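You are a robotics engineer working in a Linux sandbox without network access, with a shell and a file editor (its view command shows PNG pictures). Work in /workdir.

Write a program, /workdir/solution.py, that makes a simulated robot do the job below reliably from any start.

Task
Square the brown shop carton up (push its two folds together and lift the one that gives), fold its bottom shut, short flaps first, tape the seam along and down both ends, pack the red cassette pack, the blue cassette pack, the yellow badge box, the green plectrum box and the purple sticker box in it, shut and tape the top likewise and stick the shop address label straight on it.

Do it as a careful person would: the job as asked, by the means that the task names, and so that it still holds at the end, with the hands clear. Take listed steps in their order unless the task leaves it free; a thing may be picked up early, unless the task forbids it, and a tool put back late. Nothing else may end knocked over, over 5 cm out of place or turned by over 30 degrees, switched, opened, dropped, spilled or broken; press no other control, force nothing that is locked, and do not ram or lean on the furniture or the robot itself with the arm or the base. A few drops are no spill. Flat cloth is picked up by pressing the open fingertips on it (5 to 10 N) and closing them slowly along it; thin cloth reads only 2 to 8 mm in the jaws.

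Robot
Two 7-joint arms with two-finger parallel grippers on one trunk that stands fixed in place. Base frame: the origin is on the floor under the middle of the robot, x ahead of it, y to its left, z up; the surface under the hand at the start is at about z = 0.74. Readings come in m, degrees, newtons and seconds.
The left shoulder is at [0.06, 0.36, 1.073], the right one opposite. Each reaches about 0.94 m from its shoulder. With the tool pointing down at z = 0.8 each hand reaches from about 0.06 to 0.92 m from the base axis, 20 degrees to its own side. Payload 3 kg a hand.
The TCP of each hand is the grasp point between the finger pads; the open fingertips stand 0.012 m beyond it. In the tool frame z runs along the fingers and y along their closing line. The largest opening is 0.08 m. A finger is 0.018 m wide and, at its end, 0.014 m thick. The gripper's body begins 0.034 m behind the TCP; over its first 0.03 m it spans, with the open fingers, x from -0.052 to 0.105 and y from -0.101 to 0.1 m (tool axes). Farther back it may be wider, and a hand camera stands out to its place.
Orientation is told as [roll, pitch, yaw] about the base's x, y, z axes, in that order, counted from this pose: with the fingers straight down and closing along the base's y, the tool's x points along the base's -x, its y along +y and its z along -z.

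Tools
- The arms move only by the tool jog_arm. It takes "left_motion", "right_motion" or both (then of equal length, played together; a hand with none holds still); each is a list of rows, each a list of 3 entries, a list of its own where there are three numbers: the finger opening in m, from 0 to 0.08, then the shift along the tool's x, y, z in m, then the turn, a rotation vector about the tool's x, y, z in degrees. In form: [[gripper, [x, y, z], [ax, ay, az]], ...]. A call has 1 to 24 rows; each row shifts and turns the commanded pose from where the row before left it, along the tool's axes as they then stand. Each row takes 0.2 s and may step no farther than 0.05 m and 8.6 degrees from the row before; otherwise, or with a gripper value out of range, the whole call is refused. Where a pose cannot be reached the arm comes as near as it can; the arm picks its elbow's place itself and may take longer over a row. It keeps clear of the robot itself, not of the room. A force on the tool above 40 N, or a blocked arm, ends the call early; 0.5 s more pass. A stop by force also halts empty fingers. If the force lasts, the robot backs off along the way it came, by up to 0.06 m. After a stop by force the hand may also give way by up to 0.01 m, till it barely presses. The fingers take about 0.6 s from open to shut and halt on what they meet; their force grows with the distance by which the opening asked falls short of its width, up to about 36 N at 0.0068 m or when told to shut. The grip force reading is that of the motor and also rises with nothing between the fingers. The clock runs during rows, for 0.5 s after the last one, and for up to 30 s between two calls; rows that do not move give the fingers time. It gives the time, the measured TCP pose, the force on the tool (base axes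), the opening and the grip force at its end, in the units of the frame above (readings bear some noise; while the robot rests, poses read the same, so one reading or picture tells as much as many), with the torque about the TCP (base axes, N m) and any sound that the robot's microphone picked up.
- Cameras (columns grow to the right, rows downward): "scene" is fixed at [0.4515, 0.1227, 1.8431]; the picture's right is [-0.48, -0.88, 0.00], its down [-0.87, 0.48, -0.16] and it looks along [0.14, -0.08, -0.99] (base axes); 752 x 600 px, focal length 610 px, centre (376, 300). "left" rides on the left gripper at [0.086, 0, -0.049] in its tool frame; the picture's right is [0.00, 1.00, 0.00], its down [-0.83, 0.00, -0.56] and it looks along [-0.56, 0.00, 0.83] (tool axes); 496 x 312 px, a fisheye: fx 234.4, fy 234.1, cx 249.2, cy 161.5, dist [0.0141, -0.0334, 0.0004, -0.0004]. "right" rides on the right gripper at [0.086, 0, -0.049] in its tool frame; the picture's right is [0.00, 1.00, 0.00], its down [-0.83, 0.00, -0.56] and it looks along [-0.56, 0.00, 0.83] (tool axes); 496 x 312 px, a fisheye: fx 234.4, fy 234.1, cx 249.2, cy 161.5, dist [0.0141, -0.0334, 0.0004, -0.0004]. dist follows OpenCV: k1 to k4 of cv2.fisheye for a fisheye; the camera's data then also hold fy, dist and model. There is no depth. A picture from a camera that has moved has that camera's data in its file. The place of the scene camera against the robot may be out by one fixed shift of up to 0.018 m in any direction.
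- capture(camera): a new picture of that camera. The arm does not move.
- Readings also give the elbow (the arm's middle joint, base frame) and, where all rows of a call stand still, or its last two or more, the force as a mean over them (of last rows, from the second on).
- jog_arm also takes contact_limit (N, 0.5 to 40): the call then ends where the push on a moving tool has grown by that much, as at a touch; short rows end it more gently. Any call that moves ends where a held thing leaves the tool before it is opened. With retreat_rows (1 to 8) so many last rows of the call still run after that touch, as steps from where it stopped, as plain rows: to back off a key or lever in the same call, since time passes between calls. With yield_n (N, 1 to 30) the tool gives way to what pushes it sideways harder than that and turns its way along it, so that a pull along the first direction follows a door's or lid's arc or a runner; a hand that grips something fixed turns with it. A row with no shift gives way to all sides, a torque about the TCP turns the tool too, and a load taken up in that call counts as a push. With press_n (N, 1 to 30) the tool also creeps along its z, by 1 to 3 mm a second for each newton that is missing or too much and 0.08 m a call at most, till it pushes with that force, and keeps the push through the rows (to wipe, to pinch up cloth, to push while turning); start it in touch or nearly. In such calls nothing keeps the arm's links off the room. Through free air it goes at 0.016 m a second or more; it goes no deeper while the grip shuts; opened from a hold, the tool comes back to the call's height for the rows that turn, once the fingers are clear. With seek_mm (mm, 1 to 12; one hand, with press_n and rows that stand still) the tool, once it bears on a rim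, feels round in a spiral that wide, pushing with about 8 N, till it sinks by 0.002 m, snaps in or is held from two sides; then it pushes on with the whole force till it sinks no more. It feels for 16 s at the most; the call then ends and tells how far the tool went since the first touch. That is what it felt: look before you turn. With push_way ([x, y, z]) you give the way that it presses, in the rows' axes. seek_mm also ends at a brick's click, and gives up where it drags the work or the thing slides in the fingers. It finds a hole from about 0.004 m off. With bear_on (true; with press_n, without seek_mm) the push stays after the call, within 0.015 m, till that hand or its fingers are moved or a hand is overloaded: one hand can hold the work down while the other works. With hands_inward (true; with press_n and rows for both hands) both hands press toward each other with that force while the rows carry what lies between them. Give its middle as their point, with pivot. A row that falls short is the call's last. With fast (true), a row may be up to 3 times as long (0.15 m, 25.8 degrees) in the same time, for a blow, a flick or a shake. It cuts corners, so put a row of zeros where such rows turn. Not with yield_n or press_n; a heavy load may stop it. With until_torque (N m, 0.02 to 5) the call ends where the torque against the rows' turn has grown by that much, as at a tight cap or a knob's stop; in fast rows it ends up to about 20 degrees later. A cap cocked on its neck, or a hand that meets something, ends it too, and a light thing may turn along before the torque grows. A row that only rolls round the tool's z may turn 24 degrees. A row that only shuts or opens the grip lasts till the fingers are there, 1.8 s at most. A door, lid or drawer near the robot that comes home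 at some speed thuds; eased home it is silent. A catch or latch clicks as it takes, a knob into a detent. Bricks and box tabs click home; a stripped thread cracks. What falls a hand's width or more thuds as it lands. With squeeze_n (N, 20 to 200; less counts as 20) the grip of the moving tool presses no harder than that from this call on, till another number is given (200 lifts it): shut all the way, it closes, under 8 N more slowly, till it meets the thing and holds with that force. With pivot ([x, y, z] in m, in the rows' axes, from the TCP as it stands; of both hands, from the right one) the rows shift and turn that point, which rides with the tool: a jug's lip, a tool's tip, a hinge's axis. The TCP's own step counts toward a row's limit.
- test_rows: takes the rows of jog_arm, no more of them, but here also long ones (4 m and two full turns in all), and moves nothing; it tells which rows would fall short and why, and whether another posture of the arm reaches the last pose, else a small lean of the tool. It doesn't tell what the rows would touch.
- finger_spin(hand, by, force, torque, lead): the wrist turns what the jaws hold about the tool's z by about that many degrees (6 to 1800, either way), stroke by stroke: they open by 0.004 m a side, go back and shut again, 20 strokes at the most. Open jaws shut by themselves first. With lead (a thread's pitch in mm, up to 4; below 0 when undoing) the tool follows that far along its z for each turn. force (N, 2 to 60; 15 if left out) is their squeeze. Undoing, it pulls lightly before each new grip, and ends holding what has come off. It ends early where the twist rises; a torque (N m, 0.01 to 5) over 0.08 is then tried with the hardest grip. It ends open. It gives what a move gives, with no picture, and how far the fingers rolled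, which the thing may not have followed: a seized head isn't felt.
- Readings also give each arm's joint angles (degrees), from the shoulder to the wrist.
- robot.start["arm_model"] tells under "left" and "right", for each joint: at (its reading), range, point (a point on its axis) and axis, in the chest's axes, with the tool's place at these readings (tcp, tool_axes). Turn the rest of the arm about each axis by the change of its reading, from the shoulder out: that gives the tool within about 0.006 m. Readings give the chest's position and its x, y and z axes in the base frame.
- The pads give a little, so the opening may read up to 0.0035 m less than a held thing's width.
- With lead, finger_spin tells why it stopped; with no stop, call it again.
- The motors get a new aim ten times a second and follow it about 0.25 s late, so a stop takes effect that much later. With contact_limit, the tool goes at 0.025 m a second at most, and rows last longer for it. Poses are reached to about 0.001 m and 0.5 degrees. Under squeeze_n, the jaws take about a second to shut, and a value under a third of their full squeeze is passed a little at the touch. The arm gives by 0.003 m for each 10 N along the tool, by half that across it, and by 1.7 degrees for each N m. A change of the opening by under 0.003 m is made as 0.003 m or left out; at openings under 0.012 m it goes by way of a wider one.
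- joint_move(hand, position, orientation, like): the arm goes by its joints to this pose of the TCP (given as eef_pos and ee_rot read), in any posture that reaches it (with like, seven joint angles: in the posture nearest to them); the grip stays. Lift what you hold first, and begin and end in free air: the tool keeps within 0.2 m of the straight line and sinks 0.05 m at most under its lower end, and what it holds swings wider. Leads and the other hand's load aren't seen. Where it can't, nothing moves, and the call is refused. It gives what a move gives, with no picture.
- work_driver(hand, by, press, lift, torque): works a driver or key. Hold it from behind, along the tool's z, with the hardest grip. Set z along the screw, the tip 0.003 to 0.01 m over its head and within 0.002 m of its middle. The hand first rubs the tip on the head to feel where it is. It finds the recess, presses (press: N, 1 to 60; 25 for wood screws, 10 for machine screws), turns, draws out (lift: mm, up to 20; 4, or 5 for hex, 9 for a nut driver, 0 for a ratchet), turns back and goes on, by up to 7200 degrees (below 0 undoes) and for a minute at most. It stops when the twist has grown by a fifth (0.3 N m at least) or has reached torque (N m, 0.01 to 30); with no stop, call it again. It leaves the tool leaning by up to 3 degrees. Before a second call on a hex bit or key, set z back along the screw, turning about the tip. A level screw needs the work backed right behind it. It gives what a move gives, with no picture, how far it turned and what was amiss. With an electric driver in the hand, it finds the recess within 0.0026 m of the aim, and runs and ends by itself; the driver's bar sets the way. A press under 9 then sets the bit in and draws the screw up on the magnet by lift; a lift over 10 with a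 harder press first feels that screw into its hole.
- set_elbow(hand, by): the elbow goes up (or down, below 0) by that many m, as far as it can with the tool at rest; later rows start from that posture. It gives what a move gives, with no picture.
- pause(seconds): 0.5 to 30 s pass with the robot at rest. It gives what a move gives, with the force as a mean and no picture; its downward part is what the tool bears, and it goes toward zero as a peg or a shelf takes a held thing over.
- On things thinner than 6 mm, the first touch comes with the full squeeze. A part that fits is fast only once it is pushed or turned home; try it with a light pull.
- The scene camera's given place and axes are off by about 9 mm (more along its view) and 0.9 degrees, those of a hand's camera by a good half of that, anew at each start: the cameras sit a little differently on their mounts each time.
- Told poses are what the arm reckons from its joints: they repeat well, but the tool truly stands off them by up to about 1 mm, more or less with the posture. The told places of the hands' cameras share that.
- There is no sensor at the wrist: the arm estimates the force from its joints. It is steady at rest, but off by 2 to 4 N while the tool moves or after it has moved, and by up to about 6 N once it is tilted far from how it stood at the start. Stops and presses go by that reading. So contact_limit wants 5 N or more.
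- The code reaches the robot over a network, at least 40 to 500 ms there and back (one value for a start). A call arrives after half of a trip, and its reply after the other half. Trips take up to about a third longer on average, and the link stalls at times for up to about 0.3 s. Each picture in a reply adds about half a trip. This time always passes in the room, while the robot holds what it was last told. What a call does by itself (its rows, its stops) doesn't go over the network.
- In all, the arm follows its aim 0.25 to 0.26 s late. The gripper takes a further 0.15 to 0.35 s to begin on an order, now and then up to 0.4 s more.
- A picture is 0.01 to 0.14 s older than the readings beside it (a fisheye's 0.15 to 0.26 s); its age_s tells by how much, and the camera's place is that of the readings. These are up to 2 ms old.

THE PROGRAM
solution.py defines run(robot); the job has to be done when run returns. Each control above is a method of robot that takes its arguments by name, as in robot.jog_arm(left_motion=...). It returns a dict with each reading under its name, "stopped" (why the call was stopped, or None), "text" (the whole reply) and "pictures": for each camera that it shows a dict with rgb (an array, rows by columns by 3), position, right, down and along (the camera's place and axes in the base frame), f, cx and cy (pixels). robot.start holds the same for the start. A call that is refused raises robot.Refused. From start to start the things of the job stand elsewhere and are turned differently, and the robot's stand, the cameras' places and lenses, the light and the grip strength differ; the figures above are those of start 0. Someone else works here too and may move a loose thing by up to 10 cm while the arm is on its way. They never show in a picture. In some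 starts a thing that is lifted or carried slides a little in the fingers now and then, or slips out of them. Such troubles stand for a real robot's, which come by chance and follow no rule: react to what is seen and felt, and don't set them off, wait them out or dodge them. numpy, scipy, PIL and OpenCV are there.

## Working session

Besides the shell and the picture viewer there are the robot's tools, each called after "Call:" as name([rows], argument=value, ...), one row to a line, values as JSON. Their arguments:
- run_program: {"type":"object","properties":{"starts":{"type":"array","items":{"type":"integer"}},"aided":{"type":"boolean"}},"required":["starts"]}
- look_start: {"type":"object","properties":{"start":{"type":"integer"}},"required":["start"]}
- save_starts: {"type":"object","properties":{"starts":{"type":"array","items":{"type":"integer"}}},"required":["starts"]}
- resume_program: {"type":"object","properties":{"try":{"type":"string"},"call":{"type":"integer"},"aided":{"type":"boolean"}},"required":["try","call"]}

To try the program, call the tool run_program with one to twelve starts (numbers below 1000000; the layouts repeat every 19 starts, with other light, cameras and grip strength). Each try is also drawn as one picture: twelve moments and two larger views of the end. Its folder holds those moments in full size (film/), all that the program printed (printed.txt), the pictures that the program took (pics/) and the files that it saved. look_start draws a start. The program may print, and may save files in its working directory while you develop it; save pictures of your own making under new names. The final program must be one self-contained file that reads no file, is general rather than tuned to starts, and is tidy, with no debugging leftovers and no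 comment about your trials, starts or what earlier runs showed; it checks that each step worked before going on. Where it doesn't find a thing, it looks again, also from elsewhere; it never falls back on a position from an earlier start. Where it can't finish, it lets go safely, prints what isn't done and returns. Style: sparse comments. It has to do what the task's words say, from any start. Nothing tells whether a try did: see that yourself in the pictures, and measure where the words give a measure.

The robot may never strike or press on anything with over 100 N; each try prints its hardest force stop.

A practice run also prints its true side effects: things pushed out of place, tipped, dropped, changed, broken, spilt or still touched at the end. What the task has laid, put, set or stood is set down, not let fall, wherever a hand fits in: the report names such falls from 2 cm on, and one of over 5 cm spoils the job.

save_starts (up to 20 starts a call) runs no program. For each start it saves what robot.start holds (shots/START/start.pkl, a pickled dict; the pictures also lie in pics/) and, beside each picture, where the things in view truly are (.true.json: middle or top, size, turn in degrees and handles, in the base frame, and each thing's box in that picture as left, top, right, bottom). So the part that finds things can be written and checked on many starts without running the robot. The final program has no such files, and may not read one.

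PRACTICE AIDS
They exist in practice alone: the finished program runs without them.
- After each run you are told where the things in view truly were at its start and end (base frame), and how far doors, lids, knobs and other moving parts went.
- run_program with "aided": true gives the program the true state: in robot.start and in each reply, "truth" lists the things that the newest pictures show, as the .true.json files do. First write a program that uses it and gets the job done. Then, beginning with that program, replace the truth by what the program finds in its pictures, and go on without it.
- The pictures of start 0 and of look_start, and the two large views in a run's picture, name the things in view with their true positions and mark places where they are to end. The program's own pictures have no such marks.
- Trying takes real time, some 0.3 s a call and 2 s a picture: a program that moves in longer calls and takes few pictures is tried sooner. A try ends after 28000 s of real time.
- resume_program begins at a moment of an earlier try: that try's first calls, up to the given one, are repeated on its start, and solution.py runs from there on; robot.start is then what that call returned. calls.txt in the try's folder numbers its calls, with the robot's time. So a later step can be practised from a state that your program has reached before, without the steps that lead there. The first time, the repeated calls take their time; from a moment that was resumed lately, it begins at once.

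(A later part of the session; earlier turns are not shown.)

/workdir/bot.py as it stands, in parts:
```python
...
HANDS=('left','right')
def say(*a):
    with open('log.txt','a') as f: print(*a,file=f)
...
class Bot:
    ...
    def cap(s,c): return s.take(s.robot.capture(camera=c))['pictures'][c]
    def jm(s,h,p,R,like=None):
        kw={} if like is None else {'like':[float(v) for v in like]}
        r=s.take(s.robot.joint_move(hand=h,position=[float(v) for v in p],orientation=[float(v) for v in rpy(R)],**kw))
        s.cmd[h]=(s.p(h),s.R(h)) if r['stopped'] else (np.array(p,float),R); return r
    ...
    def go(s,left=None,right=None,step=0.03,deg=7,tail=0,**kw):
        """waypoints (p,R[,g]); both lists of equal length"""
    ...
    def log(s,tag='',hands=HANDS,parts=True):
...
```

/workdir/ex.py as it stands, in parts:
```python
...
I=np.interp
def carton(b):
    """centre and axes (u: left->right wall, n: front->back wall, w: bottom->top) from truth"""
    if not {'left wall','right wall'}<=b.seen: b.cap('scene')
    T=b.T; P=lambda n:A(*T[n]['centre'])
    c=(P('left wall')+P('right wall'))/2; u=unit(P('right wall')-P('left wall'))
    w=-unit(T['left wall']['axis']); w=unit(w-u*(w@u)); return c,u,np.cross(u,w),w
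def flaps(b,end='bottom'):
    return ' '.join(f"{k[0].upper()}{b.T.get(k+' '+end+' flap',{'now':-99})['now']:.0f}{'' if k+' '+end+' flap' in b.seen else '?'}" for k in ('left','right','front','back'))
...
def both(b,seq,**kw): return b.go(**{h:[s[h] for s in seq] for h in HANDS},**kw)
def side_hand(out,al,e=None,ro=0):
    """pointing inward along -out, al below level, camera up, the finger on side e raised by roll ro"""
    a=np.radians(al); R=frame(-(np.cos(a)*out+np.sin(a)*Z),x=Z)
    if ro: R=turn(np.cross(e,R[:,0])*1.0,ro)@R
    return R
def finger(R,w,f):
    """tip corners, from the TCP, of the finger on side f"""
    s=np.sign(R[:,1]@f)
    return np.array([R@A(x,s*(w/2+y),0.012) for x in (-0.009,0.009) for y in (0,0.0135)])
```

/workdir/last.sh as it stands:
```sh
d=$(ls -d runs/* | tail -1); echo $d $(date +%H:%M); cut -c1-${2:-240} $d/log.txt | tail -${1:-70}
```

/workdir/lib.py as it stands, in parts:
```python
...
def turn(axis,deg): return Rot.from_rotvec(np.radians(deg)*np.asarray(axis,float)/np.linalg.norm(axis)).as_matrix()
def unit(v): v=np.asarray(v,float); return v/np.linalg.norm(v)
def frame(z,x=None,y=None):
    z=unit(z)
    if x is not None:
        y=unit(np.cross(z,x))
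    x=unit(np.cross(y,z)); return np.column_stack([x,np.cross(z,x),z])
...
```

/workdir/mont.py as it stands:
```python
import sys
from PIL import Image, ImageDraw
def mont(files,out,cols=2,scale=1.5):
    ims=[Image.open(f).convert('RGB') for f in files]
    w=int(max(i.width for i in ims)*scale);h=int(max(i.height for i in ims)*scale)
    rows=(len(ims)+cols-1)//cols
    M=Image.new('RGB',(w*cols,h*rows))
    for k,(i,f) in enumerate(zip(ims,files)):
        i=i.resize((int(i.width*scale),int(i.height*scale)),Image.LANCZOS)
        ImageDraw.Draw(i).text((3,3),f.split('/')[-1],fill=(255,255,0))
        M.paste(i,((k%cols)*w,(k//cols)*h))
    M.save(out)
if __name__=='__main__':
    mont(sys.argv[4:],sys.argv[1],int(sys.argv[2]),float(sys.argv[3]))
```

View /workdir/start0/pics/000_scene.png

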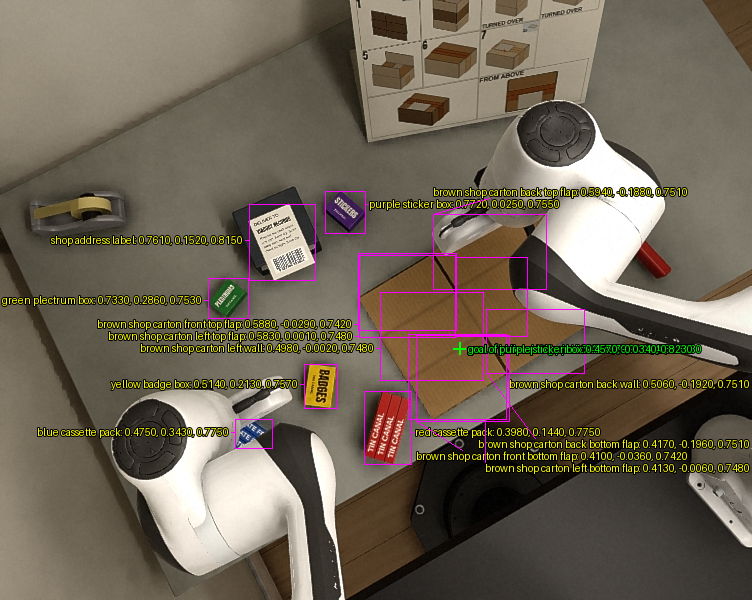

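```bash
cd /workdir; cat runs/028_start17/solution.py; echo -----; cat runs/015_start17/solution.py; echo ----; cat runs/022_start17/solution.py; echo; echo ----; cat runs/017_start17/solution.py
```

```text
import sys; sys.path.insert(0,'/workdir')
from ex import *
def run(robot):
    b=Bot(robot)
    c,u,n,w=carton(b); u[2]=0; u=unit(u); v=np.cross(Z,u); c[2]=0.869
    e=-v
    def strad(h,phi,r,w=0.08,lift=0.0,back=0.0):
        out=u if h=='right' else -u; a=np.radians(phi); R=side_hand(out,17,e,25); nn=out*np.cos(a)+Z*np.sin(a)
        P=c+0.11*out+0.044*Z+r*(Z*np.cos(a)-out*np.sin(a))+(0.003+lift)*nn
        K=finger(R,w,-e); k=K[np.argmin(K@nn)]; p=P-k
        p=p+e*(0.026-(p+K.mean(0)-c)@e)
        return p+back*out,R,w
    two=lambda *a,**k:{h:strad(h,*a,**k) for h in HANDS}
    st=lambda t:(b.log(t,parts=False),say('   ',flaps(b),np.round(carton(b)[0],3),np.round(carton(b)[1],2)))
    both(b,[two(0,0.045,lift=0.05),two(0,0.045,lift=0.004)]); b.cap('left'); b.cap('right'); st('ready')
    rr=lambda x:I(x,[0,90],[0.045,0.022])
    for a0,a1 in [(0,45),(45,75),(75,93)]:
        both(b,[two(x,rr(x)) for x in np.linspace(a0,a1,5)],step=0.006,tail=2); st(f'at{a1}')
    b.cap('left')
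    for w in np.arange(0.072,0.022,-0.008):
        both(b,[two(93,0.022,w=w)],tail=2); st(f'w{w:.3f}')
    b.cap('left'); b.cap('scene')
    for bk in [0.015,0.03,0.045,0.07]:
        both(b,[two(93,0.022,w=w,back=bk,lift=0.003)],step=0.005); st(f'back{bk}')
    b.cap('left')
-----
import sys; sys.path.insert(0,'/workdir')
from bot import *
def run(robot):
    b=Bot(robot)
    b.go(left=(A(0.48,0.3,1.0),rot(0,10,0)),right=(A(0.5,-0.2,1.0),rot(0,20,0)),step=0.045);b.cap('right')
    def fr():
        t=b.T['inside']; a=np.radians(t['yaw']); u=A(np.cos(a),np.sin(a),0); v=np.cross(Z,u); c=A(*t['top'])+0.042*v; c[2]=0.74
        return c,u,v
    c,u,v=fr()
    L0=c-0.11*u
    I=np.interp
    def poses(th,d,dz=0):
        t=np.radians(th); sh=0.16*(1-np.cos(np.radians(min(th,84))))
        L=L0+sh*u
        RL=turn(v,-I(th,[45,80],[0,32]))@frame(-Z,x=-u); RR=turn(v,-I(th,[20,80],[0,48]))@frame(-Z,x=u)
        tl=np.radians(I(th,[45,80],[0,32]))
        pl=L+(d-0.003*np.sin(t))*u+(I(th,[5,24,45,70],[0.0012,0.003,0.003,0.003])+0.018*np.sin(tl))*Z-RL@A(-0.009,0,0.012)
        K=L+u*(0.22+0.16*np.cos(t)-d)+Z*(0.003+0.16*np.sin(t)+0.003*np.sin(t)+dz)
        pr=K-RR@A(-0.009,0,I(th,[2,45,80],[0.005,0.003,0.002]))
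        return (pl,RL),(pr,RR)
    l,r=poses(2,-0.01); say(l[1][:,2],poses(75,0)[0][1][:,2],poses(75,0)[1][1][:,2])
    b.go(left=(l[0]+0.1*Z,l[1],0.03),right=(r[0]+0.1*Z,r[1],0.03),step=0.045,deg=8)
    b.go(left=l,right=r); b.cap('scene')
    l,r=poses(2,0.011); b.go(left=l,right=r,step=0.004,tail=1); b.log('squeeze')
    for seq in [[(5,0.011),(10,0.007),(16,0.005),(24,0.003)],[(35,0.003),(45,0.002),(55,0.002)],[(60,0.002),(65,0.001)],[(70,0.001),(75,0.001)],[(80,0.001),(84,0.001)]]:
        P=[poses(*s) for s in seq]
        b.go(left=[p[0] for p in P],right=[p[1] for p in P],step=0.008,deg=4); b.log(f'th{seq[-1][0]}')
    b.go(right=poses(86,0,-0.002)[1],left=(b.cmd['left'][0]-0.03*u,None),step=0.008); b.log('left away')
    b.go(left=(b.cmd['left'][0]-0.1*u+0.12*Z,None)); b.cap('left'); b.cap('scene')
    for top in [135,150,165]:
        for a in range(90,top,15):
            b.go(right=[poses(x,0,-0.002)[1] for x in np.arange(a+5,a+16,5)],step=0.01)
            b.log(f'th{a+15}',['right'])
        for a in range(top,90,-15):
            b.go(right=[poses(x,0,-0.002)[1] for x in np.arange(a-5,a-16,-5)],step=0.01)
            b.log(f'back{a-15}',['right'])
    b.go(right=(b.cmd['right'][0]+0.05*u+0.05*Z,None),step=0.01); b.log('off',['right'])
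    b.pause(20); b.log('wait',['right']); b.cap('scene')
----
import sys; sys.path.insert(0,'/workdir')
from ex import *
def run(robot):
    b=Bot(robot); b.cap('scene')
    c,u,n,v=carton(b); say(c,u,n,v)
    c[2]=0.823; u[2]=0; u=unit(u); v=np.cross(Z,u)
    P=c-0.025*v
    H=pinch(u,P+0.2*Z,0.06)
    for h in HANDS: b.jm(h,*H[h][:2]); say(b.r[h+'_joint angles'])
    both(b,[H,pinch(u,P,0.03)]); b.cap('left'); b.cap('right'); both(b,[pinch(u,P,0.002)],step=0.01); b.log('near')
    both(b,[pinch(u,P,-0.003)],step=0.002,tail=2); b.log('sq',parts=False)
    def held(a,dz,gap=-0.003):
        M=turn(u,-a); t=np.radians(a); C=c.copy(); C[2]=0.74+0.128*np.sin(t)+0.083*np.cos(t)+dz
        return {h:(C+M@(p-c),M@R,g) for h,(p,R,g) in pinch(u,P,gap).items()}
    for a in range(0,91,15):
        both(b,[held(a,0.02)],step=0.01,deg=4); b.cap('left');b.log(f'a{a}',parts=False); say(np.round(carton(b),2).tolist())
    both(b,[held(90,0.001)],step=0.005,tail=2); b.log('down'); say(np.round(carton(b),2).tolist(),b.r['left_joint angles'],b.r['right_joint angles'])
    both(b,[held(90,0.001,0.03)],step=0.008); b.log('open')
    both(b,[held(90,0.1,0.1)]); b.cap('left'); b.log('end'); say(np.round(carton(b),3).tolist())

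----
import sys; sys.path.insert(0,'/workdir')
from bot import *
def run(robot):
    b=Bot(robot)
    b.go(left=(A(0.48,0.2,1.0),rot(0,10,0)),right=(A(0.42,-0.4,1.0),rot(0,20,0)),step=0.045);b.cap('right')
    t=b.T['red tape gun']; say(t); a=np.radians(t['yaw']); s=A(np.cos(a),np.sin(a),0); l=np.cross(Z,s); c=A(*t['centre']); c[2]=0.74
    G=c-0.034*s-0.017*l+0.029*Z; R=frame(-Z,x=-s)
    b.go(right=[(G+0.1*Z,R,0.04),(G,R)]); b.go(right=(G,R,0.0),tail=8); b.log('grip',['right'],False)
    b.go(right=(G+0.25*Z,R),step=0.02); b.log('up',['right'],False)
    ROL=A(-0.1755,-0.0335,0.003)
    def pose(P,ang):
        R=turn(Y,(ang-90))@frame(Y,x=Z)
        return P-R@ROL,R
    P0=A(0.58,-0.10,0.7645)
    b.go(right=pose(P0+0.1*Z,90),step=0.02,deg=5); b.log('vert',['right'],False)
    b.go(left=[(A(0.47,0.12,0.85),rot(0,0,0),0.0),(A(0.47,0.12,0.765),None)],step=0.04)
    b.go(left=(A(0.47,0.12,0.753),None),step=0.003,tail=1); b.log('hold',parts=False)
    b.go(right=pose(P0+0.012*Z,90),step=0.02); b.log('near',['right'],False)
    for dz in [0.004,0.0,-0.003]:
        b.go(right=pose(P0+dz*Z,90),tail=2); b.log(f'dz{dz}',['right'],False)
    for i in range(1,7):
        b.go(right=pose(P0-0.003*Z-0.025*i*X,90),step=0.008,tail=2); b.log(f'run{i}',['right'],False); say(b.r['right_wrist_torque'])
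        if i%3==0: b.cap('scene')
    P=P0-0.003*Z-0.15*X
    b.go(left=(A(0.47,0.12,0.9),None))
    b.go(left=(A(0.50,0.08,0.86),frame(A(0,-1,-0.25),x=Z)),step=0.04); b.cap('left')
    for ang in [105,115,125,130]:
        b.go(right=pose(P,ang),step=0.01,deg=3,tail=2); b.log(f'ang{ang}',['right'],False); say(b.r['right_wrist_torque']); b.cap('left')
    for dz in [0.01,0.02,0.04,0.08]:
        b.go(right=pose(P+dz*Z,130),step=0.005,tail=2); b.log('lift',['right'],False); b.cap('left')
    say(list(b.T.keys())[-8:])
```

```bash
cd /workdir; python3 - <<'E'
import json,glob
d=json.load(open('shots/17/pics/000_scene.true.json')) if glob.glob('shots/17/pics/000_scene.true.json') else None
print(glob.glob('shots/17/pics/*'))
for t in (d if isinstance(d,list) else d.get('things',d)): print(t)
E
```

```text
['shots/17/pics/000_scene.png', 'shots/17/pics/000_left.json', 'shots/17/pics/000_left.png', 'shots/17/pics/000_scene.json', 'shots/17/pics/000_scene.true.json', 'shots/17/pics/000_right.true.json', 'shots/17/pics/000_right.png', 'shots/17/pics/000_left.true.json', 'shots/17/pics/000_right.json']
{'name': 'brown shop carton', 'centre': [0.472, 0.066, 0.742], 'size': [0.22, 0.096, 0.004], 'yaw': -92.0, 'tilt': 0, 'foot_top_z': [0.74, 0.743]}
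{'name': 'red cassette pack', 'centre': [0.381, 0.33, 0.775], 'size': [0.109, 0.051, 0.07], 'yaw': -93.0, 'tilt': 0, 'foot_top_z': [0.74, 0.81], 'box': [204, 209, 244, 276]}
{'name': 'brown shop carton inside', 'top': [0.43, 0.068, 0.823], 'size': [0.208, 0.148], 'yaw': -92.0}
{'name': 'blue cassette pack', 'centre': [0.549, 0.438, 0.775], 'size': [0.109, 0.051, 0.07], 'yaw': 129.0, 'tilt': 0, 'foot_top_z': [0.74, 0.81], 'box': [267, 169, 328, 223]}
{'name': 'yellow badge box', 'centre': [0.57, 0.323, 0.757], 'size': [0.07, 0.046, 0.034], 'yaw': 136.0, 'tilt': 0, 'foot_top_z': [0.74, 0.774], 'box': [302, 216, 346, 251]}
{'name': 'green plectrum box', 'centre': [0.79, -0.01, 0.753], 'size': [0.056, 0.04, 0.026], 'yaw': 125.0, 'tilt': 0, 'foot_top_z': [0.74, 0.766], 'box': [485, 301, 527, 337]}
{'name': 'purple sticker box', 'centre': [0.768, -0.171, 0.755], 'size': [0.06, 0.044, 0.03], 'yaw': -30.0, 'tilt': 0, 'foot_top_z': [0.74, 0.77], 'box': [518, 367, 561, 406]}
{'name': 'shop address label', 'centre': [0.677, 0.302, 0.815], 'size': [0.076, 0.114, 0.0], 'yaw': -74.0, 'tilt': 0, 'foot_top_z': [0.814, 0.816], 'box': [346, 193, 418, 223]}
{'name': 'brown shop carton back top flap', 'centre': [0.555, -0.097, 0.751], 'handles': [[0.587, -0.098, 0.751]], 'moves': 'turns', 'axis': [0.04, 1.0, 0.0], 'pivot': [0.514, -0.095, 0.751], 'now': 0.0, 'shut_open': [90.0, 0.0], 'box': [347, 336, 440, 445]}
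{'name': 'brown shop carton back wall', 'centre': [0.466, -0.094, 0.751], 'moves': 'turns', 'axis': [-1.0, 0.04, 0.0], 'pivot': [0.462, -0.204, 0.749], 'now': 178.0, 'shut_open': [90.0, 0.0], 'box': [287, 345, 387, 462]}
{'name': 'brown shop carton right top flap', 'centre': [0.55, -0.127, 0.745], 'handles': [[0.582, -0.128, 0.745]], 'moves': 'turns', 'axis': [-0.04, -1.0, 0.03], 'pivot': [0.509, -0.125, 0.745], 'now': -0.0, 'shut_open': [90.0, 0.0], 'box': [387, 434, 437, 447]}
{'name': 'brown shop carton right wall', 'centre': [0.465, -0.124, 0.745], 'moves': 'turns', 'axis': [-1.0, 0.04, 0.0], 'pivot': [0.468, -0.044, 0.743], 'now': 2.0, 'shut_open': [90.0, 0.0], 'box': [322, 448, 385, 463]}
{'name': 'brown shop carton front top flap', 'centre': [0.561, 0.063, 0.742], 'handles': [[0.593, 0.062, 0.742]], 'moves': 'turns', 'axis': [-0.04, -1.0, 0.0], 'pivot': [0.52, 0.064, 0.742], 'now': 0.0, 'shut_open': [90.0, 0.0], 'box': [347, 283, 393, 346]}
{'name': 'brown shop carton left top flap', 'centre': [0.558, 0.093, 0.748], 'handles': [[0.59, 0.092, 0.748]], 'moves': 'turns', 'axis': [0.04, 1.0, -0.03], 'pivot': [0.517, 0.095, 0.748], 'now': 0.0, 'shut_open': [90.0, 0.0], 'box': [321, 282, 391, 345]}
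{'name': 'brown shop carton left wall', 'centre': [0.473, 0.096, 0.748], 'moves': 'turns', 'axis': [-1.0, 0.04, 0.0], 'pivot': [0.47, 0.016, 0.749], 'now': 2.0, 'shut_open': [90.0, 0.0], 'box': [270, 289, 343, 356]}
{'name': 'brown shop carton back bottom flap', 'centre': [0.377, -0.09, 0.751], 'handles': [[0.344, -0.125, 0.751]], 'moves': 'turns', 'axis': [-0.04, -1.0, 0.0], 'pivot': [0.418, -0.092, 0.751], 'now': 0.0, 'shut_open': [90.0, 0.0], 'box': [237, 358, 319, 474]}
```

```bash
cd /workdir; cat > solution.py <<'E'
import sys; sys.path.insert(0,'/workdir')
from ex import *
def run(robot):
    b=Bot(robot)
    c,u,n,w=carton(b); u[2]=0; u=unit(u); v=np.cross(Z,u); c[2]=0.869
    e=-v
    def strad(h,phi,w=0.08,lift=0.0,back=0.0):
        out=u if h=='right' else -u; a=np.radians(phi); R=side_hand(out,17,e,25); nn=out*np.cos(a)+Z*np.sin(a)
        r=I(phi,[0,90],[0.045,0.024])
        P=c+0.11*out+0.044*Z+r*(Z*np.cos(a)-out*np.sin(a))+(0.003+lift-0.005*np.sin(a)**4)*nn
        K=finger(R,w,-e); k=K[np.argmin(K@nn)]; p=P-k
        p=p+e*(0.026-(p+K.mean(0)-c)@e)
        return p+back*out,R,w
    two=lambda *a,**k:{h:strad(h,*a,**k) for h in HANDS}
    st=lambda t:(b.log(t,parts=False),say('   ',flaps(b),np.round(carton(b)[0],3),np.round(carton(b)[1],2)))
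    both(b,[two(0,lift=0.05),two(0,lift=0.004)]); st('ready')
    for a0,a1 in [(0,45),(45,75),(75,92)]:
        both(b,[two(x) for x in np.linspace(a0,a1,5)],step=0.006,tail=2); st(f'at{a1}')
    for w in np.arange(0.064,0.022,-0.008):
        both(b,[two(92,w=w)],tail=2); st(f'w{w:.3f}')
    b.cap('left'); b.cap('scene')
    b.go(left=[strad('left',92,w=x) for x in (0.032,0.04,0.048,0.056,0.064)],tail=2); st('opened')
    b.go(left=strad('left',92,w=0.064,lift=0.010),step=0.005); st('lifted')
    b.go(left=strad('left',92,w=0.064,lift=0.010,back=0.06),step=0.01); st('out')
    R=side_hand(-u,62)
    def hold(be,up=0.0,out=0.0,r=0.064,at=-0.02):
        a=np.radians(be); nn=v*np.cos(a)+Z*np.sin(a)
        P=c+at*u+0.08*v+0.048*Z+r*(Z*np.cos(a)-v*np.sin(a))+(0.003+out)*nn
        w=min(0.08,2*((P-c)@v))
        return P-R@A(-0.009,0,0.012)-v*w/2+up*Z,R,w
    b.go(left=[(b.cmd['left'][0]+0.1*Z,None),hold(0,0.05,0.01)]); b.cap('left'); st('over')
    b.go(left=[hold(0,0,0.01)],step=0.01); st('behind')
    for a0,a1 in [(0,30),(30,60)]:
        b.go(left=[hold(x) for x in np.linspace(a0,a1,7)],step=0.006,tail=2); st(f'far{a1}')
    b.go(right=[strad('right',92,w=x) for x in (0.032,0.04,0.048,0.056,0.064)],tail=2); st('opened')
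    b.go(right=strad('right',92,w=0.064,lift=0.010),step=0.005); st('lifted')
    b.go(right=strad('right',92,w=0.064,lift=0.010,back=0.07),step=0.01); st('out')
    for a0,a1 in [(60,75),(75,90),(90,94)]:
        b.go(left=[hold(x) for x in np.linspace(a0,a1,4)],step=0.006,tail=2); st(f'both{a1}')
    b.cap('right')
E
```

```text
(no output)
```

Call:
resume_program(try="022_start17", call=68, aided=true)

```text
start 17: the program crashed; ended at 148 s after 22 calls; force stops 1, the hardest at 48 N; side effects: shop carton right bottom is still touched; shop carton front bottom is still touched; picture: runs/030_start17/film.png
truly, at the start (base frame, m): brown shop carton middle [0.472, 0.066, 0.742], turned -92.0 degrees; red cassette pack middle [0.381, 0.33, 0.775], turned -93.0 degrees; brown shop carton inside top [0.43, 0.068, 0.823], turned -92.0 degrees; blue cassette pack middle [0.549, 0.438, 0.775], turned 129.0 degrees; yellow badge box middle [0.57, 0.323, 0.757], turned 136.0 degrees; green plectrum box middle [0.79, -0.01, 0.753], turned 125.0 degrees; purple sticker box middle [0.768, -0.171, 0.755], turned -30.0 degrees; shop address label middle [0.677, 0.302, 0.815], turned -74.0 degrees; brown shop carton back top flap middle [0.555, -0.097, 0.751], turned to 0.0 degrees (shut 90.0, open 0.0); brown shop carton back wall middle [0.466, -0.094, 0.751], turned to 178.0 degrees (shut 90.0, open 0.0); brown shop carton right top flap middle [0.55, -0.127, 0.745], turned to -0.0 degrees (shut 90.0, open 0.0); brown shop carton right wall middle [0.465, -0.124, 0.745], turned to 2.0 degrees (shut 90.0, open 0.0); brown shop carton front top flap middle [0.561, 0.063, 0.742], turned to 0.0 degrees (shut 90.0, open 0.0); brown shop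 carton left top flap middle [0.558, 0.093, 0.748], turned to 0.0 degrees (shut 90.0, open 0.0); brown shop carton left wall middle [0.473, 0.096, 0.748], turned to 2.0 degrees (shut 90.0, open 0.0); brown shop carton back bottom flap middle [0.377, -0.09, 0.751], turned to 0.0 degrees (shut 90.0, open 0.0)
truly, at the end (base frame, m): brown shop carton middle [0.418, -0.07, 0.869], turned -91.0 degrees; red cassette pack middle [0.381, 0.33, 0.775], turned -93.0 degrees; brown shop carton inside top [0.5, -0.072, 0.911], turned -91.0 degrees; blue cassette pack middle [0.549, 0.438, 0.775], turned 129.0 degrees; yellow badge box middle [0.57, 0.323, 0.757], turned 136.0 degrees; green plectrum box middle [0.79, -0.01, 0.753], turned 125.0 degrees; purple sticker box middle [0.768, -0.171, 0.755], turned -30.0 degrees; shop address label middle [0.677, 0.302, 0.815], turned -74.0 degrees; brown shop carton front bottom flap middle [0.422, -0.07, 0.958], turned to 5.8 degrees (shut 90.0, open 0.0); brown shop carton right bottom flap middle [0.497, -0.142, 0.913], turned to 90.9 degrees (shut 90.0, open 0.0); brown shop carton left bottom flap middle [0.503, 0.009, 0.937], turned to 53.7 degrees (shut 90.0, open 0.0); brown shop carton right wall middle [0.498, -0.182, 0.869], turned to 91.2 degrees (shut 90.0, open 0.0); brown shop carton back bottom flap middle [0.582, -0.071, 0.958], turned to 0.0 degrees (shut 90.0, open 0.0); brown shop carton left wall middle [0.503, 0.041, 0.869], turned to 91.2 degrees (shut 90.0, open 0.0); brown shop carton back wall middle [0.582, -0.071, 0.869], turned to 88.8 degrees (shut 90.0, open 0.0); brown shop carton right top flap middle [0.497, -0.182, 0.784], turned to -0.0 degrees (shut 90.0, open 0.0)
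truly, parts that move: brown shop carton back top flap turns from 90 (shut) to 0 (open) degrees: 0 at the start, 0 to 0 on the way, 0 at the end; brown shop carton back wall turns from 90 (shut) to 0 (open) degrees: 178 at the start, 87.7 to 178 on the way, 88.8 at the end; brown shop carton right top flap turns from 90 (shut) to 0 (open) degrees: -0 at the start, -0 to -0 on the way, -0 at the end; brown shop carton right wall turns from 90 (shut) to 0 (open) degrees: 2 at the start, 2 to 92.3 on the way, 91.2 at the end; brown shop carton front top flap turns from 90 (shut) to 0 (open) degrees: 0 at the start, -8.4 to 1.1 on the way, -7.2 at the end; brown shop carton left top flap turns from 90 (shut) to 0 (open) degrees: 0 at the start, 0 to 0 on the way, 0 at the end; brown shop carton left wall turns from 90 (shut) to 0 (open) degrees: 2 at the start, 2 to 92.3 on the way, 91.2 at the end; brown shop carton back bottom flap turns from 90 (shut) to 0 (open) degrees: 0 at the start, 0 to 0 on the way, 0 at the end
Traceback (most recent call last):
  File "solution.py", line 34, in run
    b.go(left=[hold(x) for x in np.linspace(a0,a1,7)],step=0.006,tail=2); st(f'far{a1}')
    ~~~~^^^^^^^^^^^^^^^^^^^^^^^^^^^^^^^^^^^^^^^^^^^^^^^^^^^^^^^^^^^^^^^^
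  File "/workdir/bot.py", line 58, in go
    if 'contact_limit' not in kw and s.strict: s.log('abort'); raise Abort()
                                                               ^^^^^^^^^^^^^
bot.Abort
```

```bash
cd /workdir; ./last.sh 70 150
```

```text
runs/030_start17 23:17
118.3 ready |L 402,52,970 F-4,1,3 w80 |R 396,-199,970 F0,-1,2 w80
    L0 R0 F0 B0 [ 0.467 -0.076  0.869] [-0.03 -1.    0.  ]
121.6 at45 |L 404,21,970 F-4,12,3 w80 |R 397,-168,971 F2,-11,0 w80
    L47 R40 F0 B0 [ 0.466 -0.074  0.872] [-0.04 -1.    0.02]
123.6 at75 |L 403,14,956 F-4,8,16 w80 |R 397,-160,955 F2,-3,12 w79
    L73 R68 F1 B0 [ 0.468 -0.07   0.869] [-0.04 -1.    0.  ]
125.6 at92 |L 402,13,946 F-4,-1,11 w80 |R 396,-159,946 F2,5,10 w79
    L91 R89 F1 B0 [ 0.466 -0.071  0.869] [-0.04 -1.    0.  ]
126.8 w0.064 |L 408,13,942 F-5,-3,8 w63 |R 404,-161,943 F2,5,9 w63
    L92 R91 F2 B0 [ 0.466 -0.072  0.869] [-0.03 -1.    0.  ]
128.0 w0.056 |L 412,13,941 F-5,-2,8 w56 |R 407,-162,940 F1,4,8 w57
    L92 R93 F7 B0 [ 0.466 -0.072  0.869] [-0.03 -1.    0.  ]
129.2 w0.048 |L 416,14,939 F-4,-3,9 w48 |R 411,-162,940 F0,6,10 w50
    L92 R92 F14 B0 [ 0.47  -0.072  0.869] [-0.04 -1.    0.  ]
130.4 w0.040 |L 420,14,937 F-4,-3,11 w41 |R 414,-163,938 F1,4,12 w41
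    L92 R91 F23 B0 [ 0.472 -0.073  0.869] [-0.04 -1.    0.  ]
131.6 w0.032 |L 423,15,937 F-6,-0,12 w34 |R 418,-164,936 F0,3,9 w33
    L92 R92 F25 B0 [ 0.478 -0.073  0.869] [-0.02 -1.    0.  ]
132.8 w0.024 |L 427,15,935 F-5,-2,13 w25 |R 422,-164,935 F0,2,11 w25
    L90 R90 F25 B0 [ 0.487 -0.073  0.868] [-0.03 -1.    0.  ]
135.0 opened |L 410,15,942 F-0,-2,7 w65 |R 421,-165,936 F-4,1,14 w26
    L93 R89 F22 B0 [ 0.488 -0.074  0.868] [-0.05 -1.    0.  ]
136.0 lifted |L 409,15,950 F-3,1,1 w64 |R 421,-165,936 F-2,0,13 w25
    L82 R89 F22 B0 [ 0.491 -0.074  0.868] [-0.07 -1.    0.  ]
137.8 out |L 410,75,950 F-2,0,2 w64 |R 421,-166,936 F-3,-1,13 w25
    L76 R89 F20 B0 [ 0.496 -0.074  0.868] [-0.1  -0.99  0.  ]
141.0 over |L 522,-59,1047 F-0,0,2 w80 |R 421,-166,936 F-3,-0,14 w25
    L76 R89 F20 B0 [ 0.496 -0.074  0.868] [-0.1  -0.99  0.  ]
143.1 behind |L 522,-58,996 F-2,-0,3 w80 |R 421,-166,936 F-3,0,12 w25
    L76 R89 F20 B0 [ 0.496 -0.074  0.868] [-0.1  -0.99  0.  ]
145.7 far30 |L 481,-57,995 F6,-1,13 w78 |R 420,-165,936 F-8,-1,13 w28
    L64 R91 F9 B0 [ 0.494 -0.072  0.869] [-0.05 -1.    0.  ]
   STOP stopped in row 7 (left hand): the force on the tool passed its limit at 48 N (the readings are from after the 
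147.5 abort |L 472,-57,994 F-1,-0,2 w58 |R 421,-165,937 F-1,-2,9 w33 | BB0 BW89 FB6 LB54 LW91 RB90 RT-0 RW91 in[0.5, -0.072, 0.911] -91.0
```

```bash
cd /workdir; for r in 024 025 026 027; do echo == $r; cut -c1-130 runs/${r}_start17/log.txt | head -44; done; cat runs/024_start17/solution.py
```

```text
== 024
L0 R0 F0 B0
125.7 at20 |L 498,39,960 F-2,4,8 w0 |R 491,-192,960 F1,-4,9 w0
    L18 R19 F0 B0 [ 0.467 -0.075  0.869]
   rest L6 R6 F0 B0
130.9 at40 |L 497,26,949 F-2,2,9 w0 |R 492,-180,950 F1,-1,7 w0
    L39 R37 F0 B0 [ 0.468 -0.075  0.869]
   rest L17 R16 F0 B0
136.5 at60 |L 497,4,952 F-4,7,5 w0 |R 493,-158,953 F1,-6,4 w0
    L56 R57 F0 B0 [ 0.469 -0.077  0.869]
   rest L26 R27 F0 B0
143.3 at90 |L 496,-1,935 F-1,-5,9 w0 |R 491,-153,934 F-0,6,6 w0
    L86 R87 F0 B0 [ 0.468 -0.076  0.869]
   rest L43 R44 F0 B0
151.3 at105 |L 496,-1,926 F-0,-6,6 w0 |R 492,-153,926 F-0,5,6 w0
    L100 R101 F0 B0 [ 0.468 -0.077  0.869]
   rest L52 R52 F0 B-0
   rest L52 R52 F0 B-0
== 025
182.4 h0.045 |L 470,-76,977 F-1,-0,4 w79
   L53 R53 F0 B-0
183.8 h0.03 |L 469,-76,961 F-2,-3,4 w80
   L66 R64 F0 B-0
185.2 h0.015 |L 469,-76,947 F-1,-3,5 w79
   L77 R74 F-0 B-0
   off right 0.0489 ['right hand out of reach, approached as far as the arm can: row 13 (row 13: joint 4 at its end (1 is at the s
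191.2 abort |L 469,-76,947 F0,-1,1 w80 |R 389,-268,1000 F0,-1,1 w0 | BB-0 BT1 BW92 FB-0 FT1 LB78 LW88 RB74 RW88 in[0.469, -0.061, 
[-33.4, -53.0, 39.6, 173.8, 89.8, 65.0, 40.9]
== 026
== 027
183.2 h0.045 |L 469,-76,977 F0,-2,3 w80
   L53 R53 F0 B-0
184.6 h0.03 |L 468,-76,962 F-1,-3,2 w80
   L66 R64 F0 B-0
[85.9, -34.4, -89.2, 157.4, -131.1, -20.1, 53.3]
191.2 a0 |L 469,-76,962 F1,-2,0 w80 |R 369,-171,978 F-0,-1,1 w0
   L66 R64 F0 B-0 [ 0.47  -0.069  0.869]
192.6 a10 |L 468,-76,962 F1,-2,1 w80 |R 379,-171,978 F-2,-2,1 w0
   L66 R63 F1 B-0 [ 0.476 -0.066  0.869]
194.4 a20 |L 469,-75,963 F3,0,4 w80 |R 392,-161,990 F-2,-3,0 w0
   L66 R63 F1 B-0 [ 0.482 -0.064  0.87 ]
195.8 a30 |L 468,-76,962 F1,-1,3 w80 |R 402,-160,986 F-2,-1,5 w0
   L66 R61 F2 B-0 [ 0.486 -0.06   0.869]
197.2 a40 |L 468,-76,961 F-1,-1,-0 w80 |R 411,-160,980 F-0,1,2 w0
   L52 R61 F2 B-0 [ 0.492 -0.057  0.869]
198.8 a55 |L 468,-76,962 F-1,1,1 w80 |R 422,-161,968 F-0,-1,2 w0
   L52 R60 F2 B-0 [ 0.5   -0.053  0.869]
200.4 a70 |L 468,-76,962 F-1,0,1 w80 |R 430,-161,955 F-1,-0,2 w0
   L51 R60 F2 B-0 [ 0.504 -0.049  0.869]
   L51 R52 F2 B-0 [ 0.504 -0.05   0.869]
206.1 a90 |L 469,-76,1061 F-0,-1,-1 w80 |R 457,-168,935 F0,0,2 w0
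   L51 R52 F1 B-0 [ 0.518 -0.046  0.869]
   L51 R52 F1 B-0 [ 0.521 -0.046  0.869]
import sys; sys.path.insert(0,'/workdir')
from ex import *
def run(robot):
    b=Bot(robot)
    c,u,n,w=carton(b); u[2]=0; u=unit(u); v=np.cross(Z,u); c[2]=0.869
    def push(h,phi,r,rho=45,lift=0.0):
        out=u if h=='right' else -u; a=np.radians(phi); q=np.radians(rho)
        R=frame(-(np.sin(q)*out+np.cos(q)*Z),x=-v); nn=out*np.cos(a)+Z*np.sin(a)
        P=c+0.11*out+0.044*Z+r*(Z*np.cos(a)-out*np.sin(a))+(0.003+lift)*nn
        p,R=touch(P,R,-nn); p=p+v*(0.027-(p-c)@v)
        return p,R,0.0
    two=lambda *a,**k:{h:push(h,*a,**k) for h in HANDS}
    H=two(0,0.05,lift=0.04)
    for h in HANDS: b.jm(h,H[h][0]+0.05*Z,H[h][1])
    both(b,[H,two(0,0.05,lift=0.005)]); b.cap('left'); b.cap('right'); say(flaps(b))
    rr=lambda x:I(x,[0,90],[0.05,0.032])
    for top in [20,40,60,90,105]:
        both(b,[two(x,rr(x)) for x in np.linspace(0,top,8)],step=0.008,tail=2); b.log(f'at{top}',parts=False); say('   ',flaps(b),np.round(carton(b)[0],3))
        both(b,[two(x,rr(x),lift=0.004) for x in np.linspace(top,0,8)],step=0.008,tail=2); say('   rest',flaps(b))
    b.pause(20); say('   rest',flaps(b)); b.cap('left')cut: runs/026_start17/log.txt: No such file or directory
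```

```bash
cd /workdir; cat > solution.py <<'E'
import sys; sys.path.insert(0,'/workdir')
from ex import *
def run(robot):
    b=Bot(robot)
    c,u,n,w=carton(b); u[2]=0; u=unit(u); v=np.cross(Z,u); c[2]=0.869
    e=-v
    def strad(h,phi,w=0.08,ro=36,lift=0.0,back=0.0):
        out=u if h=='right' else -u; a=np.radians(phi); R=side_hand(out,15,e,ro); nn=out*np.cos(a)+Z*np.sin(a)
        r=I(phi,[0,90],[0.04,0.022])
        P=c+0.11*out+0.044*Z+r*(Z*np.cos(a)-out*np.sin(a))+(0.003+lift-0.004*np.sin(a)**4)*nn
        K=finger(R,w,-e); k=K[np.argmin(K@nn)]; p=P-k
        p=p+e*(0.026-(p+K.mean(0)-c)@e)
        return p+back*out,R,w
    two=lambda *a,**k:{h:strad(h,*a,**k) for h in HANDS}
    st=lambda t:(b.log(t,parts=False),say('   ',flaps(b),np.round(carton(b)[0],3),np.round(carton(b)[1],2)))
    both(b,[two(0,lift=0.05),two(0,lift=0.004)]); st('ready')
    for a0,a1 in [(0,45),(45,92)]:
        both(b,[two(x) for x in np.linspace(a0,a1,7)],step=0.006,tail=2); st(f'at{a1}')
    for ro,w in [(42,0.066),(48,0.054),(54,0.043),(58,0.033),(60,0.024),(60,0.016)]:
        both(b,[two(92,w,ro)],deg=3,tail=2); st(f'w{w:.3f}')
    b.cap('left'); b.cap('scene')
    def leave(h):
        b.go(**{h:[strad(h,92,x,60) for x in (0.022,0.028,0.034)]},tail=2); st('opened')
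        b.go(**{h:strad(h,92,0.034,60,lift=0.008)},step=0.005); st('lifted')
        b.go(**{h:strad(h,92,0.034,60,lift=0.008,back=0.07)},step=0.01); st('out')
    leave('left')
    c1=carton(b)[0]; c1[2]=0.869
    R=turn(v,0)@frame(-Z+0.1*u,x=-u)
    def hold(be,up=0.0,out=0.0,r=0.066,at=0.02):
        a=np.radians(be); nn=v*np.cos(a)+Z*np.sin(a)
        P=c1+at*u+0.08*v+0.048*Z+r*(Z*np.cos(a)-v*np.sin(a))+(0.003+out)*nn
        w=min(0.08,2*((P-c1)@v))
        return P-R@A(0,0,0.012)-v*w/2+up*Z,R,w
    b.go(left=(b.cmd['left'][0]+0.12*Z-0.03*u,None))
    b.jm('left',hold(0,0.1,0.01)[0]-0.08*u,R); say(b.r['left_joint angles'])
    b.go(left=[hold(0,0.05,0.01)]); b.cap('left'); st('over')
    b.go(left=[hold(0,0,0.01)],step=0.01); st('behind')
    for a0,a1 in [(0,20),(20,40),(40,60)]:
        b.go(left=[hold(x) for x in np.linspace(a0,a1,5)],step=0.006,tail=2); st(f'far{a1}')
    leave('right')
    for a0,a1 in [(60,75),(75,90),(90,94)]:
        b.go(left=[hold(x) for x in np.linspace(a0,a1,4)],step=0.006,tail=2); st(f'both{a1}')
    b.cap('right')
E
```

```text
(no output)
```

Call:
resume_program(try="022_start17", call=68, aided=true)

```text
start 17: the program ran to its end; ended at 163 s after 30 calls; force stops 0; side effects: shop carton back bottom is still touched; shop carton front bottom is still touched; picture: runs/031_start17/film.png
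truly, at the start (base frame, m): brown shop carton middle [0.472, 0.066, 0.742], turned -92.0 degrees; red cassette pack middle [0.381, 0.33, 0.775], turned -93.0 degrees; brown shop carton inside top [0.43, 0.068, 0.823], turned -92.0 degrees; blue cassette pack middle [0.549, 0.438, 0.775], turned 129.0 degrees; yellow badge box middle [0.57, 0.323, 0.757], turned 136.0 degrees; green plectrum box middle [0.79, -0.01, 0.753], turned 125.0 degrees; purple sticker box middle [0.768, -0.171, 0.755], turned -30.0 degrees; shop address label middle [0.677, 0.302, 0.815], turned -74.0 degrees; brown shop carton back top flap middle [0.555, -0.097, 0.751], turned to 0.0 degrees (shut 90.0, open 0.0); brown shop carton back wall middle [0.466, -0.094, 0.751], turned to 178.0 degrees (shut 90.0, open 0.0); brown shop carton right top flap middle [0.55, -0.127, 0.745], turned to -0.0 degrees (shut 90.0, open 0.0); brown shop carton right wall middle [0.465, -0.124, 0.745], turned to 2.0 degrees (shut 90.0, open 0.0); brown shop carton front top flap middle [0.561, 0.063, 0.742], turned to 0.0 degrees (shut 90.0, open 0.0); brown shop carton left top flap middle [0.558, 0.093, 0.748], turned to 0.0 degrees (shut 90.0, open 0.0); brown shop carton left wall middle [0.473, 0.096, 0.748], turned to 2.0 degrees (shut 90.0, open 0.0); brown shop carton back bottom flap middle [0.377, -0.09, 0.751], turned to 0.0 degrees (shut 90.0, open 0.0)
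truly, at the end (base frame, m): brown shop carton middle [0.371, -0.08, 0.869], turned -87.0 degrees; brown shop carton inside top [0.453, -0.076, 0.911], turned -87.0 degrees; blue cassette pack middle [0.549, 0.438, 0.775], turned 129.0 degrees; green plectrum box middle [0.79, -0.01, 0.753], turned 125.0 degrees; purple sticker box middle [0.768, -0.171, 0.755], turned -30.0 degrees; shop address label middle [0.677, 0.302, 0.815], turned -74.0 degrees; brown shop carton back bottom flap middle [0.494, -0.08, 0.918], turned to 89.4 degrees (shut 90.0, open 0.0); brown shop carton right bottom flap middle [0.458, -0.15, 0.913], turned to 89.7 degrees (shut 90.0, open 0.0); brown shop carton front bottom flap middle [0.412, -0.078, 0.917], turned to 89.8 degrees (shut 90.0, open 0.0); brown shop carton left bottom flap middle [0.448, -0.008, 0.913], turned to 89.7 degrees (shut 90.0, open 0.0); brown shop carton back wall middle [0.535, -0.078, 0.869], turned to 92.4 degrees (shut 90.0, open 0.0); brown shop carton right wall middle [0.459, -0.191, 0.869], turned to 87.6 degrees (shut 90.0, open 0.0); brown shop carton left wall middle [0.447, 0.032, 0.869], turned to 87.6 degrees (shut 90.0, open 0.0); brown shop carton back top flap middle [0.535, -0.078, 0.78], turned to -0.4 degrees (shut 90.0, open 0.0); brown shop carton right top flap middle [0.459, -0.191, 0.784], turned to 0.0 degrees (shut 90.0, open 0.0); brown shop carton front top flap middle [0.372, -0.08, 0.78], turned to 1.8 degrees (shut 90.0, open 0.0)
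truly, parts that move: brown shop carton back top flap turns from 90 (shut) to 0 (open) degrees: 0 at the start, -0.4 to 2 on the way, -0.4 at the end; brown shop carton back wall turns from 90 (shut) to 0 (open) degrees: 178 at the start, 89.9 to 178 on the way, 92.4 at the end; brown shop carton right top flap turns from 90 (shut) to 0 (open) degrees: -0 at the start, -0 to -0 on the way, 0 at the end; brown shop carton right wall turns from 90 (shut) to 0 (open) degrees: 2 at the start, 2 to 90.1 on the way, 87.6 at the end; brown shop carton front top flap turns from 90 (shut) to 0 (open) degrees: 0 at the start, -1.4 to 1.8 on the way, 1.8 at the end; brown shop carton left top flap turns from 90 (shut) to 0 (open) degrees: 0 at the start, 0 to 0 on the way, -0 at the end; brown shop carton left wall turns from 90 (shut) to 0 (open) degrees: 2 at the start, 2 to 90.1 on the way, 87.6 at the end; brown shop carton back bottom flap turns from 90 (shut) to 0 (open) degrees: 0 at the start, 0 to 89.4 on the way, 89.4 at the end
```

```bash
cd /workdir; ./last.sh 70 130
```

```text
runs/031_start17 23:21
118.0 ready |L 406,50,972 F-1,2,3 w80 |R 400,-198,972 F1,-1,2 w80
    L0 R0 F0 B0 [ 0.467 -0.076  0.869] [-0.03 -1.    0.  ]
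121.4 at45 |L 409,25,975 F-4,19,2 w80 |R 403,-172,977 F1,-18,1 w80
    L42 R43 F0 B0 [ 0.465 -0.076  0.876] [-0.04 -1.    0.  ]
123.8 at92 |L 406,13,955 F-3,-3,11 w79 |R 401,-161,955 F1,3,8 w79
    L85 R88 F0 B0 [ 0.466 -0.08   0.869] [-0.04 -1.    0.  ]
125.2 w0.066 |L 414,13,954 F-3,-3,11 w65 |R 409,-162,953 F1,3,6 w66
    L86 R90 F10 B0 [ 0.466 -0.08   0.869] [-0.04 -1.    0.  ]
126.6 w0.054 |L 422,13,952 F-4,-3,11 w53 |R 416,-162,952 F0,3,8 w54
    L88 R90 F24 B0 [ 0.465 -0.08   0.869] [-0.04 -1.    0.  ]
128.0 w0.043 |L 427,13,950 F-4,-4,9 w42 |R 422,-163,950 F2,4,8 w42
    L88 R89 F37 B0 [ 0.465 -0.08   0.869] [-0.04 -1.    0.  ]
129.4 w0.033 |L 431,14,947 F-4,-3,10 w32 |R 426,-164,947 F1,4,10 w32
    L87 R90 F47 B0 [ 0.465 -0.08   0.869] [-0.04 -1.    0.  ]
130.6 w0.024 |L 434,16,943 F-5,-2,11 w22 |R 429,-165,943 F2,4,11 w24
    L88 R89 F55 B0 [ 0.465 -0.08   0.869] [-0.04 -1.    0.  ]
131.8 w0.016 |L 436,16,940 F-5,-2,12 w15 |R 431,-166,940 F3,3,10 w15
    L88 R88 F62 B0 [ 0.465 -0.08   0.869] [-0.04 -1.    0.  ]
133.7 opened |L 432,14,947 F-4,-3,10 w32 |R 431,-166,941 F1,3,12 w15
    L90 R88 F62 B0 [ 0.466 -0.08   0.869] [-0.04 -1.    0.  ]
134.7 lifted |L 432,16,952 F-3,1,4 w34 |R 431,-166,941 F1,2,12 w15
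    L88 R88 F62 B0 [ 0.466 -0.08   0.869] [-0.04 -1.    0.  ]
136.7 out |L 433,87,953 F-5,0,3 w34 |R 431,-166,941 F1,2,12 w15
    L88 R88 F62 B0 [ 0.466 -0.08   0.869] [-0.04 -1.    0.  ]
[36.5, 5.8, 1.9, 108.5, 4.9, 62.5, -55.2]
144.8 over |L 518,-101,1045 F-1,-2,2 w80 |R 432,-166,941 F1,3,12 w15
    L88 R88 F62 B0 [ 0.466 -0.08   0.869] [-0.04 -1.    0.  ]
146.7 behind |L 518,-101,995 F-1,-0,2 w80 |R 432,-166,941 F1,2,12 w15
    L88 R88 F62 B0 [ 0.466 -0.08   0.869] [-0.04 -1.    0.  ]
148.9 far20 |L 488,-99,993 F4,1,3 w80 |R 430,-167,940 F-4,1,11 w15
    L88 R89 F63 B14 [ 0.462 -0.08   0.869] [-0.01 -1.   -0.  ]
150.9 far40 |L 468,-99,984 F4,0,8 w80 |R 430,-166,940 F-3,2,10 w15
    L88 R89 F63 B34 [ 0.462 -0.08   0.869] [-0. -1.  0.]
152.9 far60 |L 466,-100,968 F-0,-1,8 w48 |R 431,-167,940 F0,2,9 w15
    L89 R90 F64 B53 [ 0.457 -0.079  0.869] [ 0.05 -1.    0.  ]
154.5 opened |L 466,-100,968 F1,0,8 w49 |R 427,-165,947 F1,1,8 w33
    L89 R90 F61 B54 [ 0.458 -0.079  0.869] [ 0.05 -1.    0.  ]
155.5 lifted |L 466,-100,968 F1,1,8 w49 |R 426,-166,952 F1,-0,2 w34
    L89 R89 F61 B54 [ 0.458 -0.079  0.869] [ 0.05 -1.    0.  ]
157.5 out |L 466,-100,967 F0,1,9 w49 |R 424,-236,953 F1,0,1 w34
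    L89 R89 F61 B54 [ 0.457 -0.079  0.869] [ 0.05 -1.    0.  ]
159.3 both75 |L 467,-101,955 F1,-1,12 w34 |R 424,-236,953 F1,0,1 w34
    L89 R89 F73 B66 [ 0.454 -0.08   0.869] [ 0.05 -1.    0.  ]
161.1 both90 |L 466,-101,937 F-1,-2,9 w28 |R 424,-236,953 F2,0,1 w34
    L90 R90 F86 B84 [ 0.453 -0.08   0.869] [ 0.05 -1.    0.  ]
162.9 both94 |L 466,-101,932 F0,-3,11 w28 |R 424,-236,953 F2,0,1 w34
    L90 R90 F90 B89 [ 0.453 -0.08   0.869] [ 0.05 -1.    0.  ]
```

```bash
cd /workdir
ls runs/017_start17/pics runs/016_start17/pics v | head -80; tail -3 runs/031_start17/calls.txt | cut -c1-200
```

```text
runs/016_start17/pics:
000_left.json
000_left.png
000_right.json
000_right.png
000_scene.json
000_scene.png
002_right.json
002_right.png
012_left.json
012_left.png
015_left.json
015_left.png
019_left.json
019_left.png
023_left.json
023_left.png
027_left.json
027_left.png
030_left.json
030_left.png
033_left.json
033_left.png
035_left.json
035_left.png
037_left.json
037_left.png
040_left.json
040_left.png
042_left.json
042_left.png
044_left.json
044_left.png
047_left.json
047_left.png

runs/017_start17/pics:
000_left.json
000_left.png
000_right.json
000_right.png
000_scene.json
000_scene.png
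002_right.json
002_right.png
022_scene.json
022_scene.png
027_scene.json
027_scene.png
031_left.json
031_left.png
033_left.json
033_left.png
035_left.json
035_left.png
038_left.json
038_left.png
040_left.json
040_left.png
042_left.json
042_left.png
044_left.json
044_left.png
047_left.json
047_left.png
049_left.json
049_left.png

v:
a.png
b.png
m0.png
m12.png
m16.png
m4.png
m8.png
96 161.1 s jog_arm
97 162.9 s jog_arm
98 163.0 s capture
```

```bash
cd /workdir; python3 mont.py v/a.png 2 1.6 runs/017_start17/pics/002_right.png runs/017_start17/pics/031_left.png runs/016_start17/pics/012_left.png runs/016_start17/pics/030_left.png
```

```text
(no output)
```

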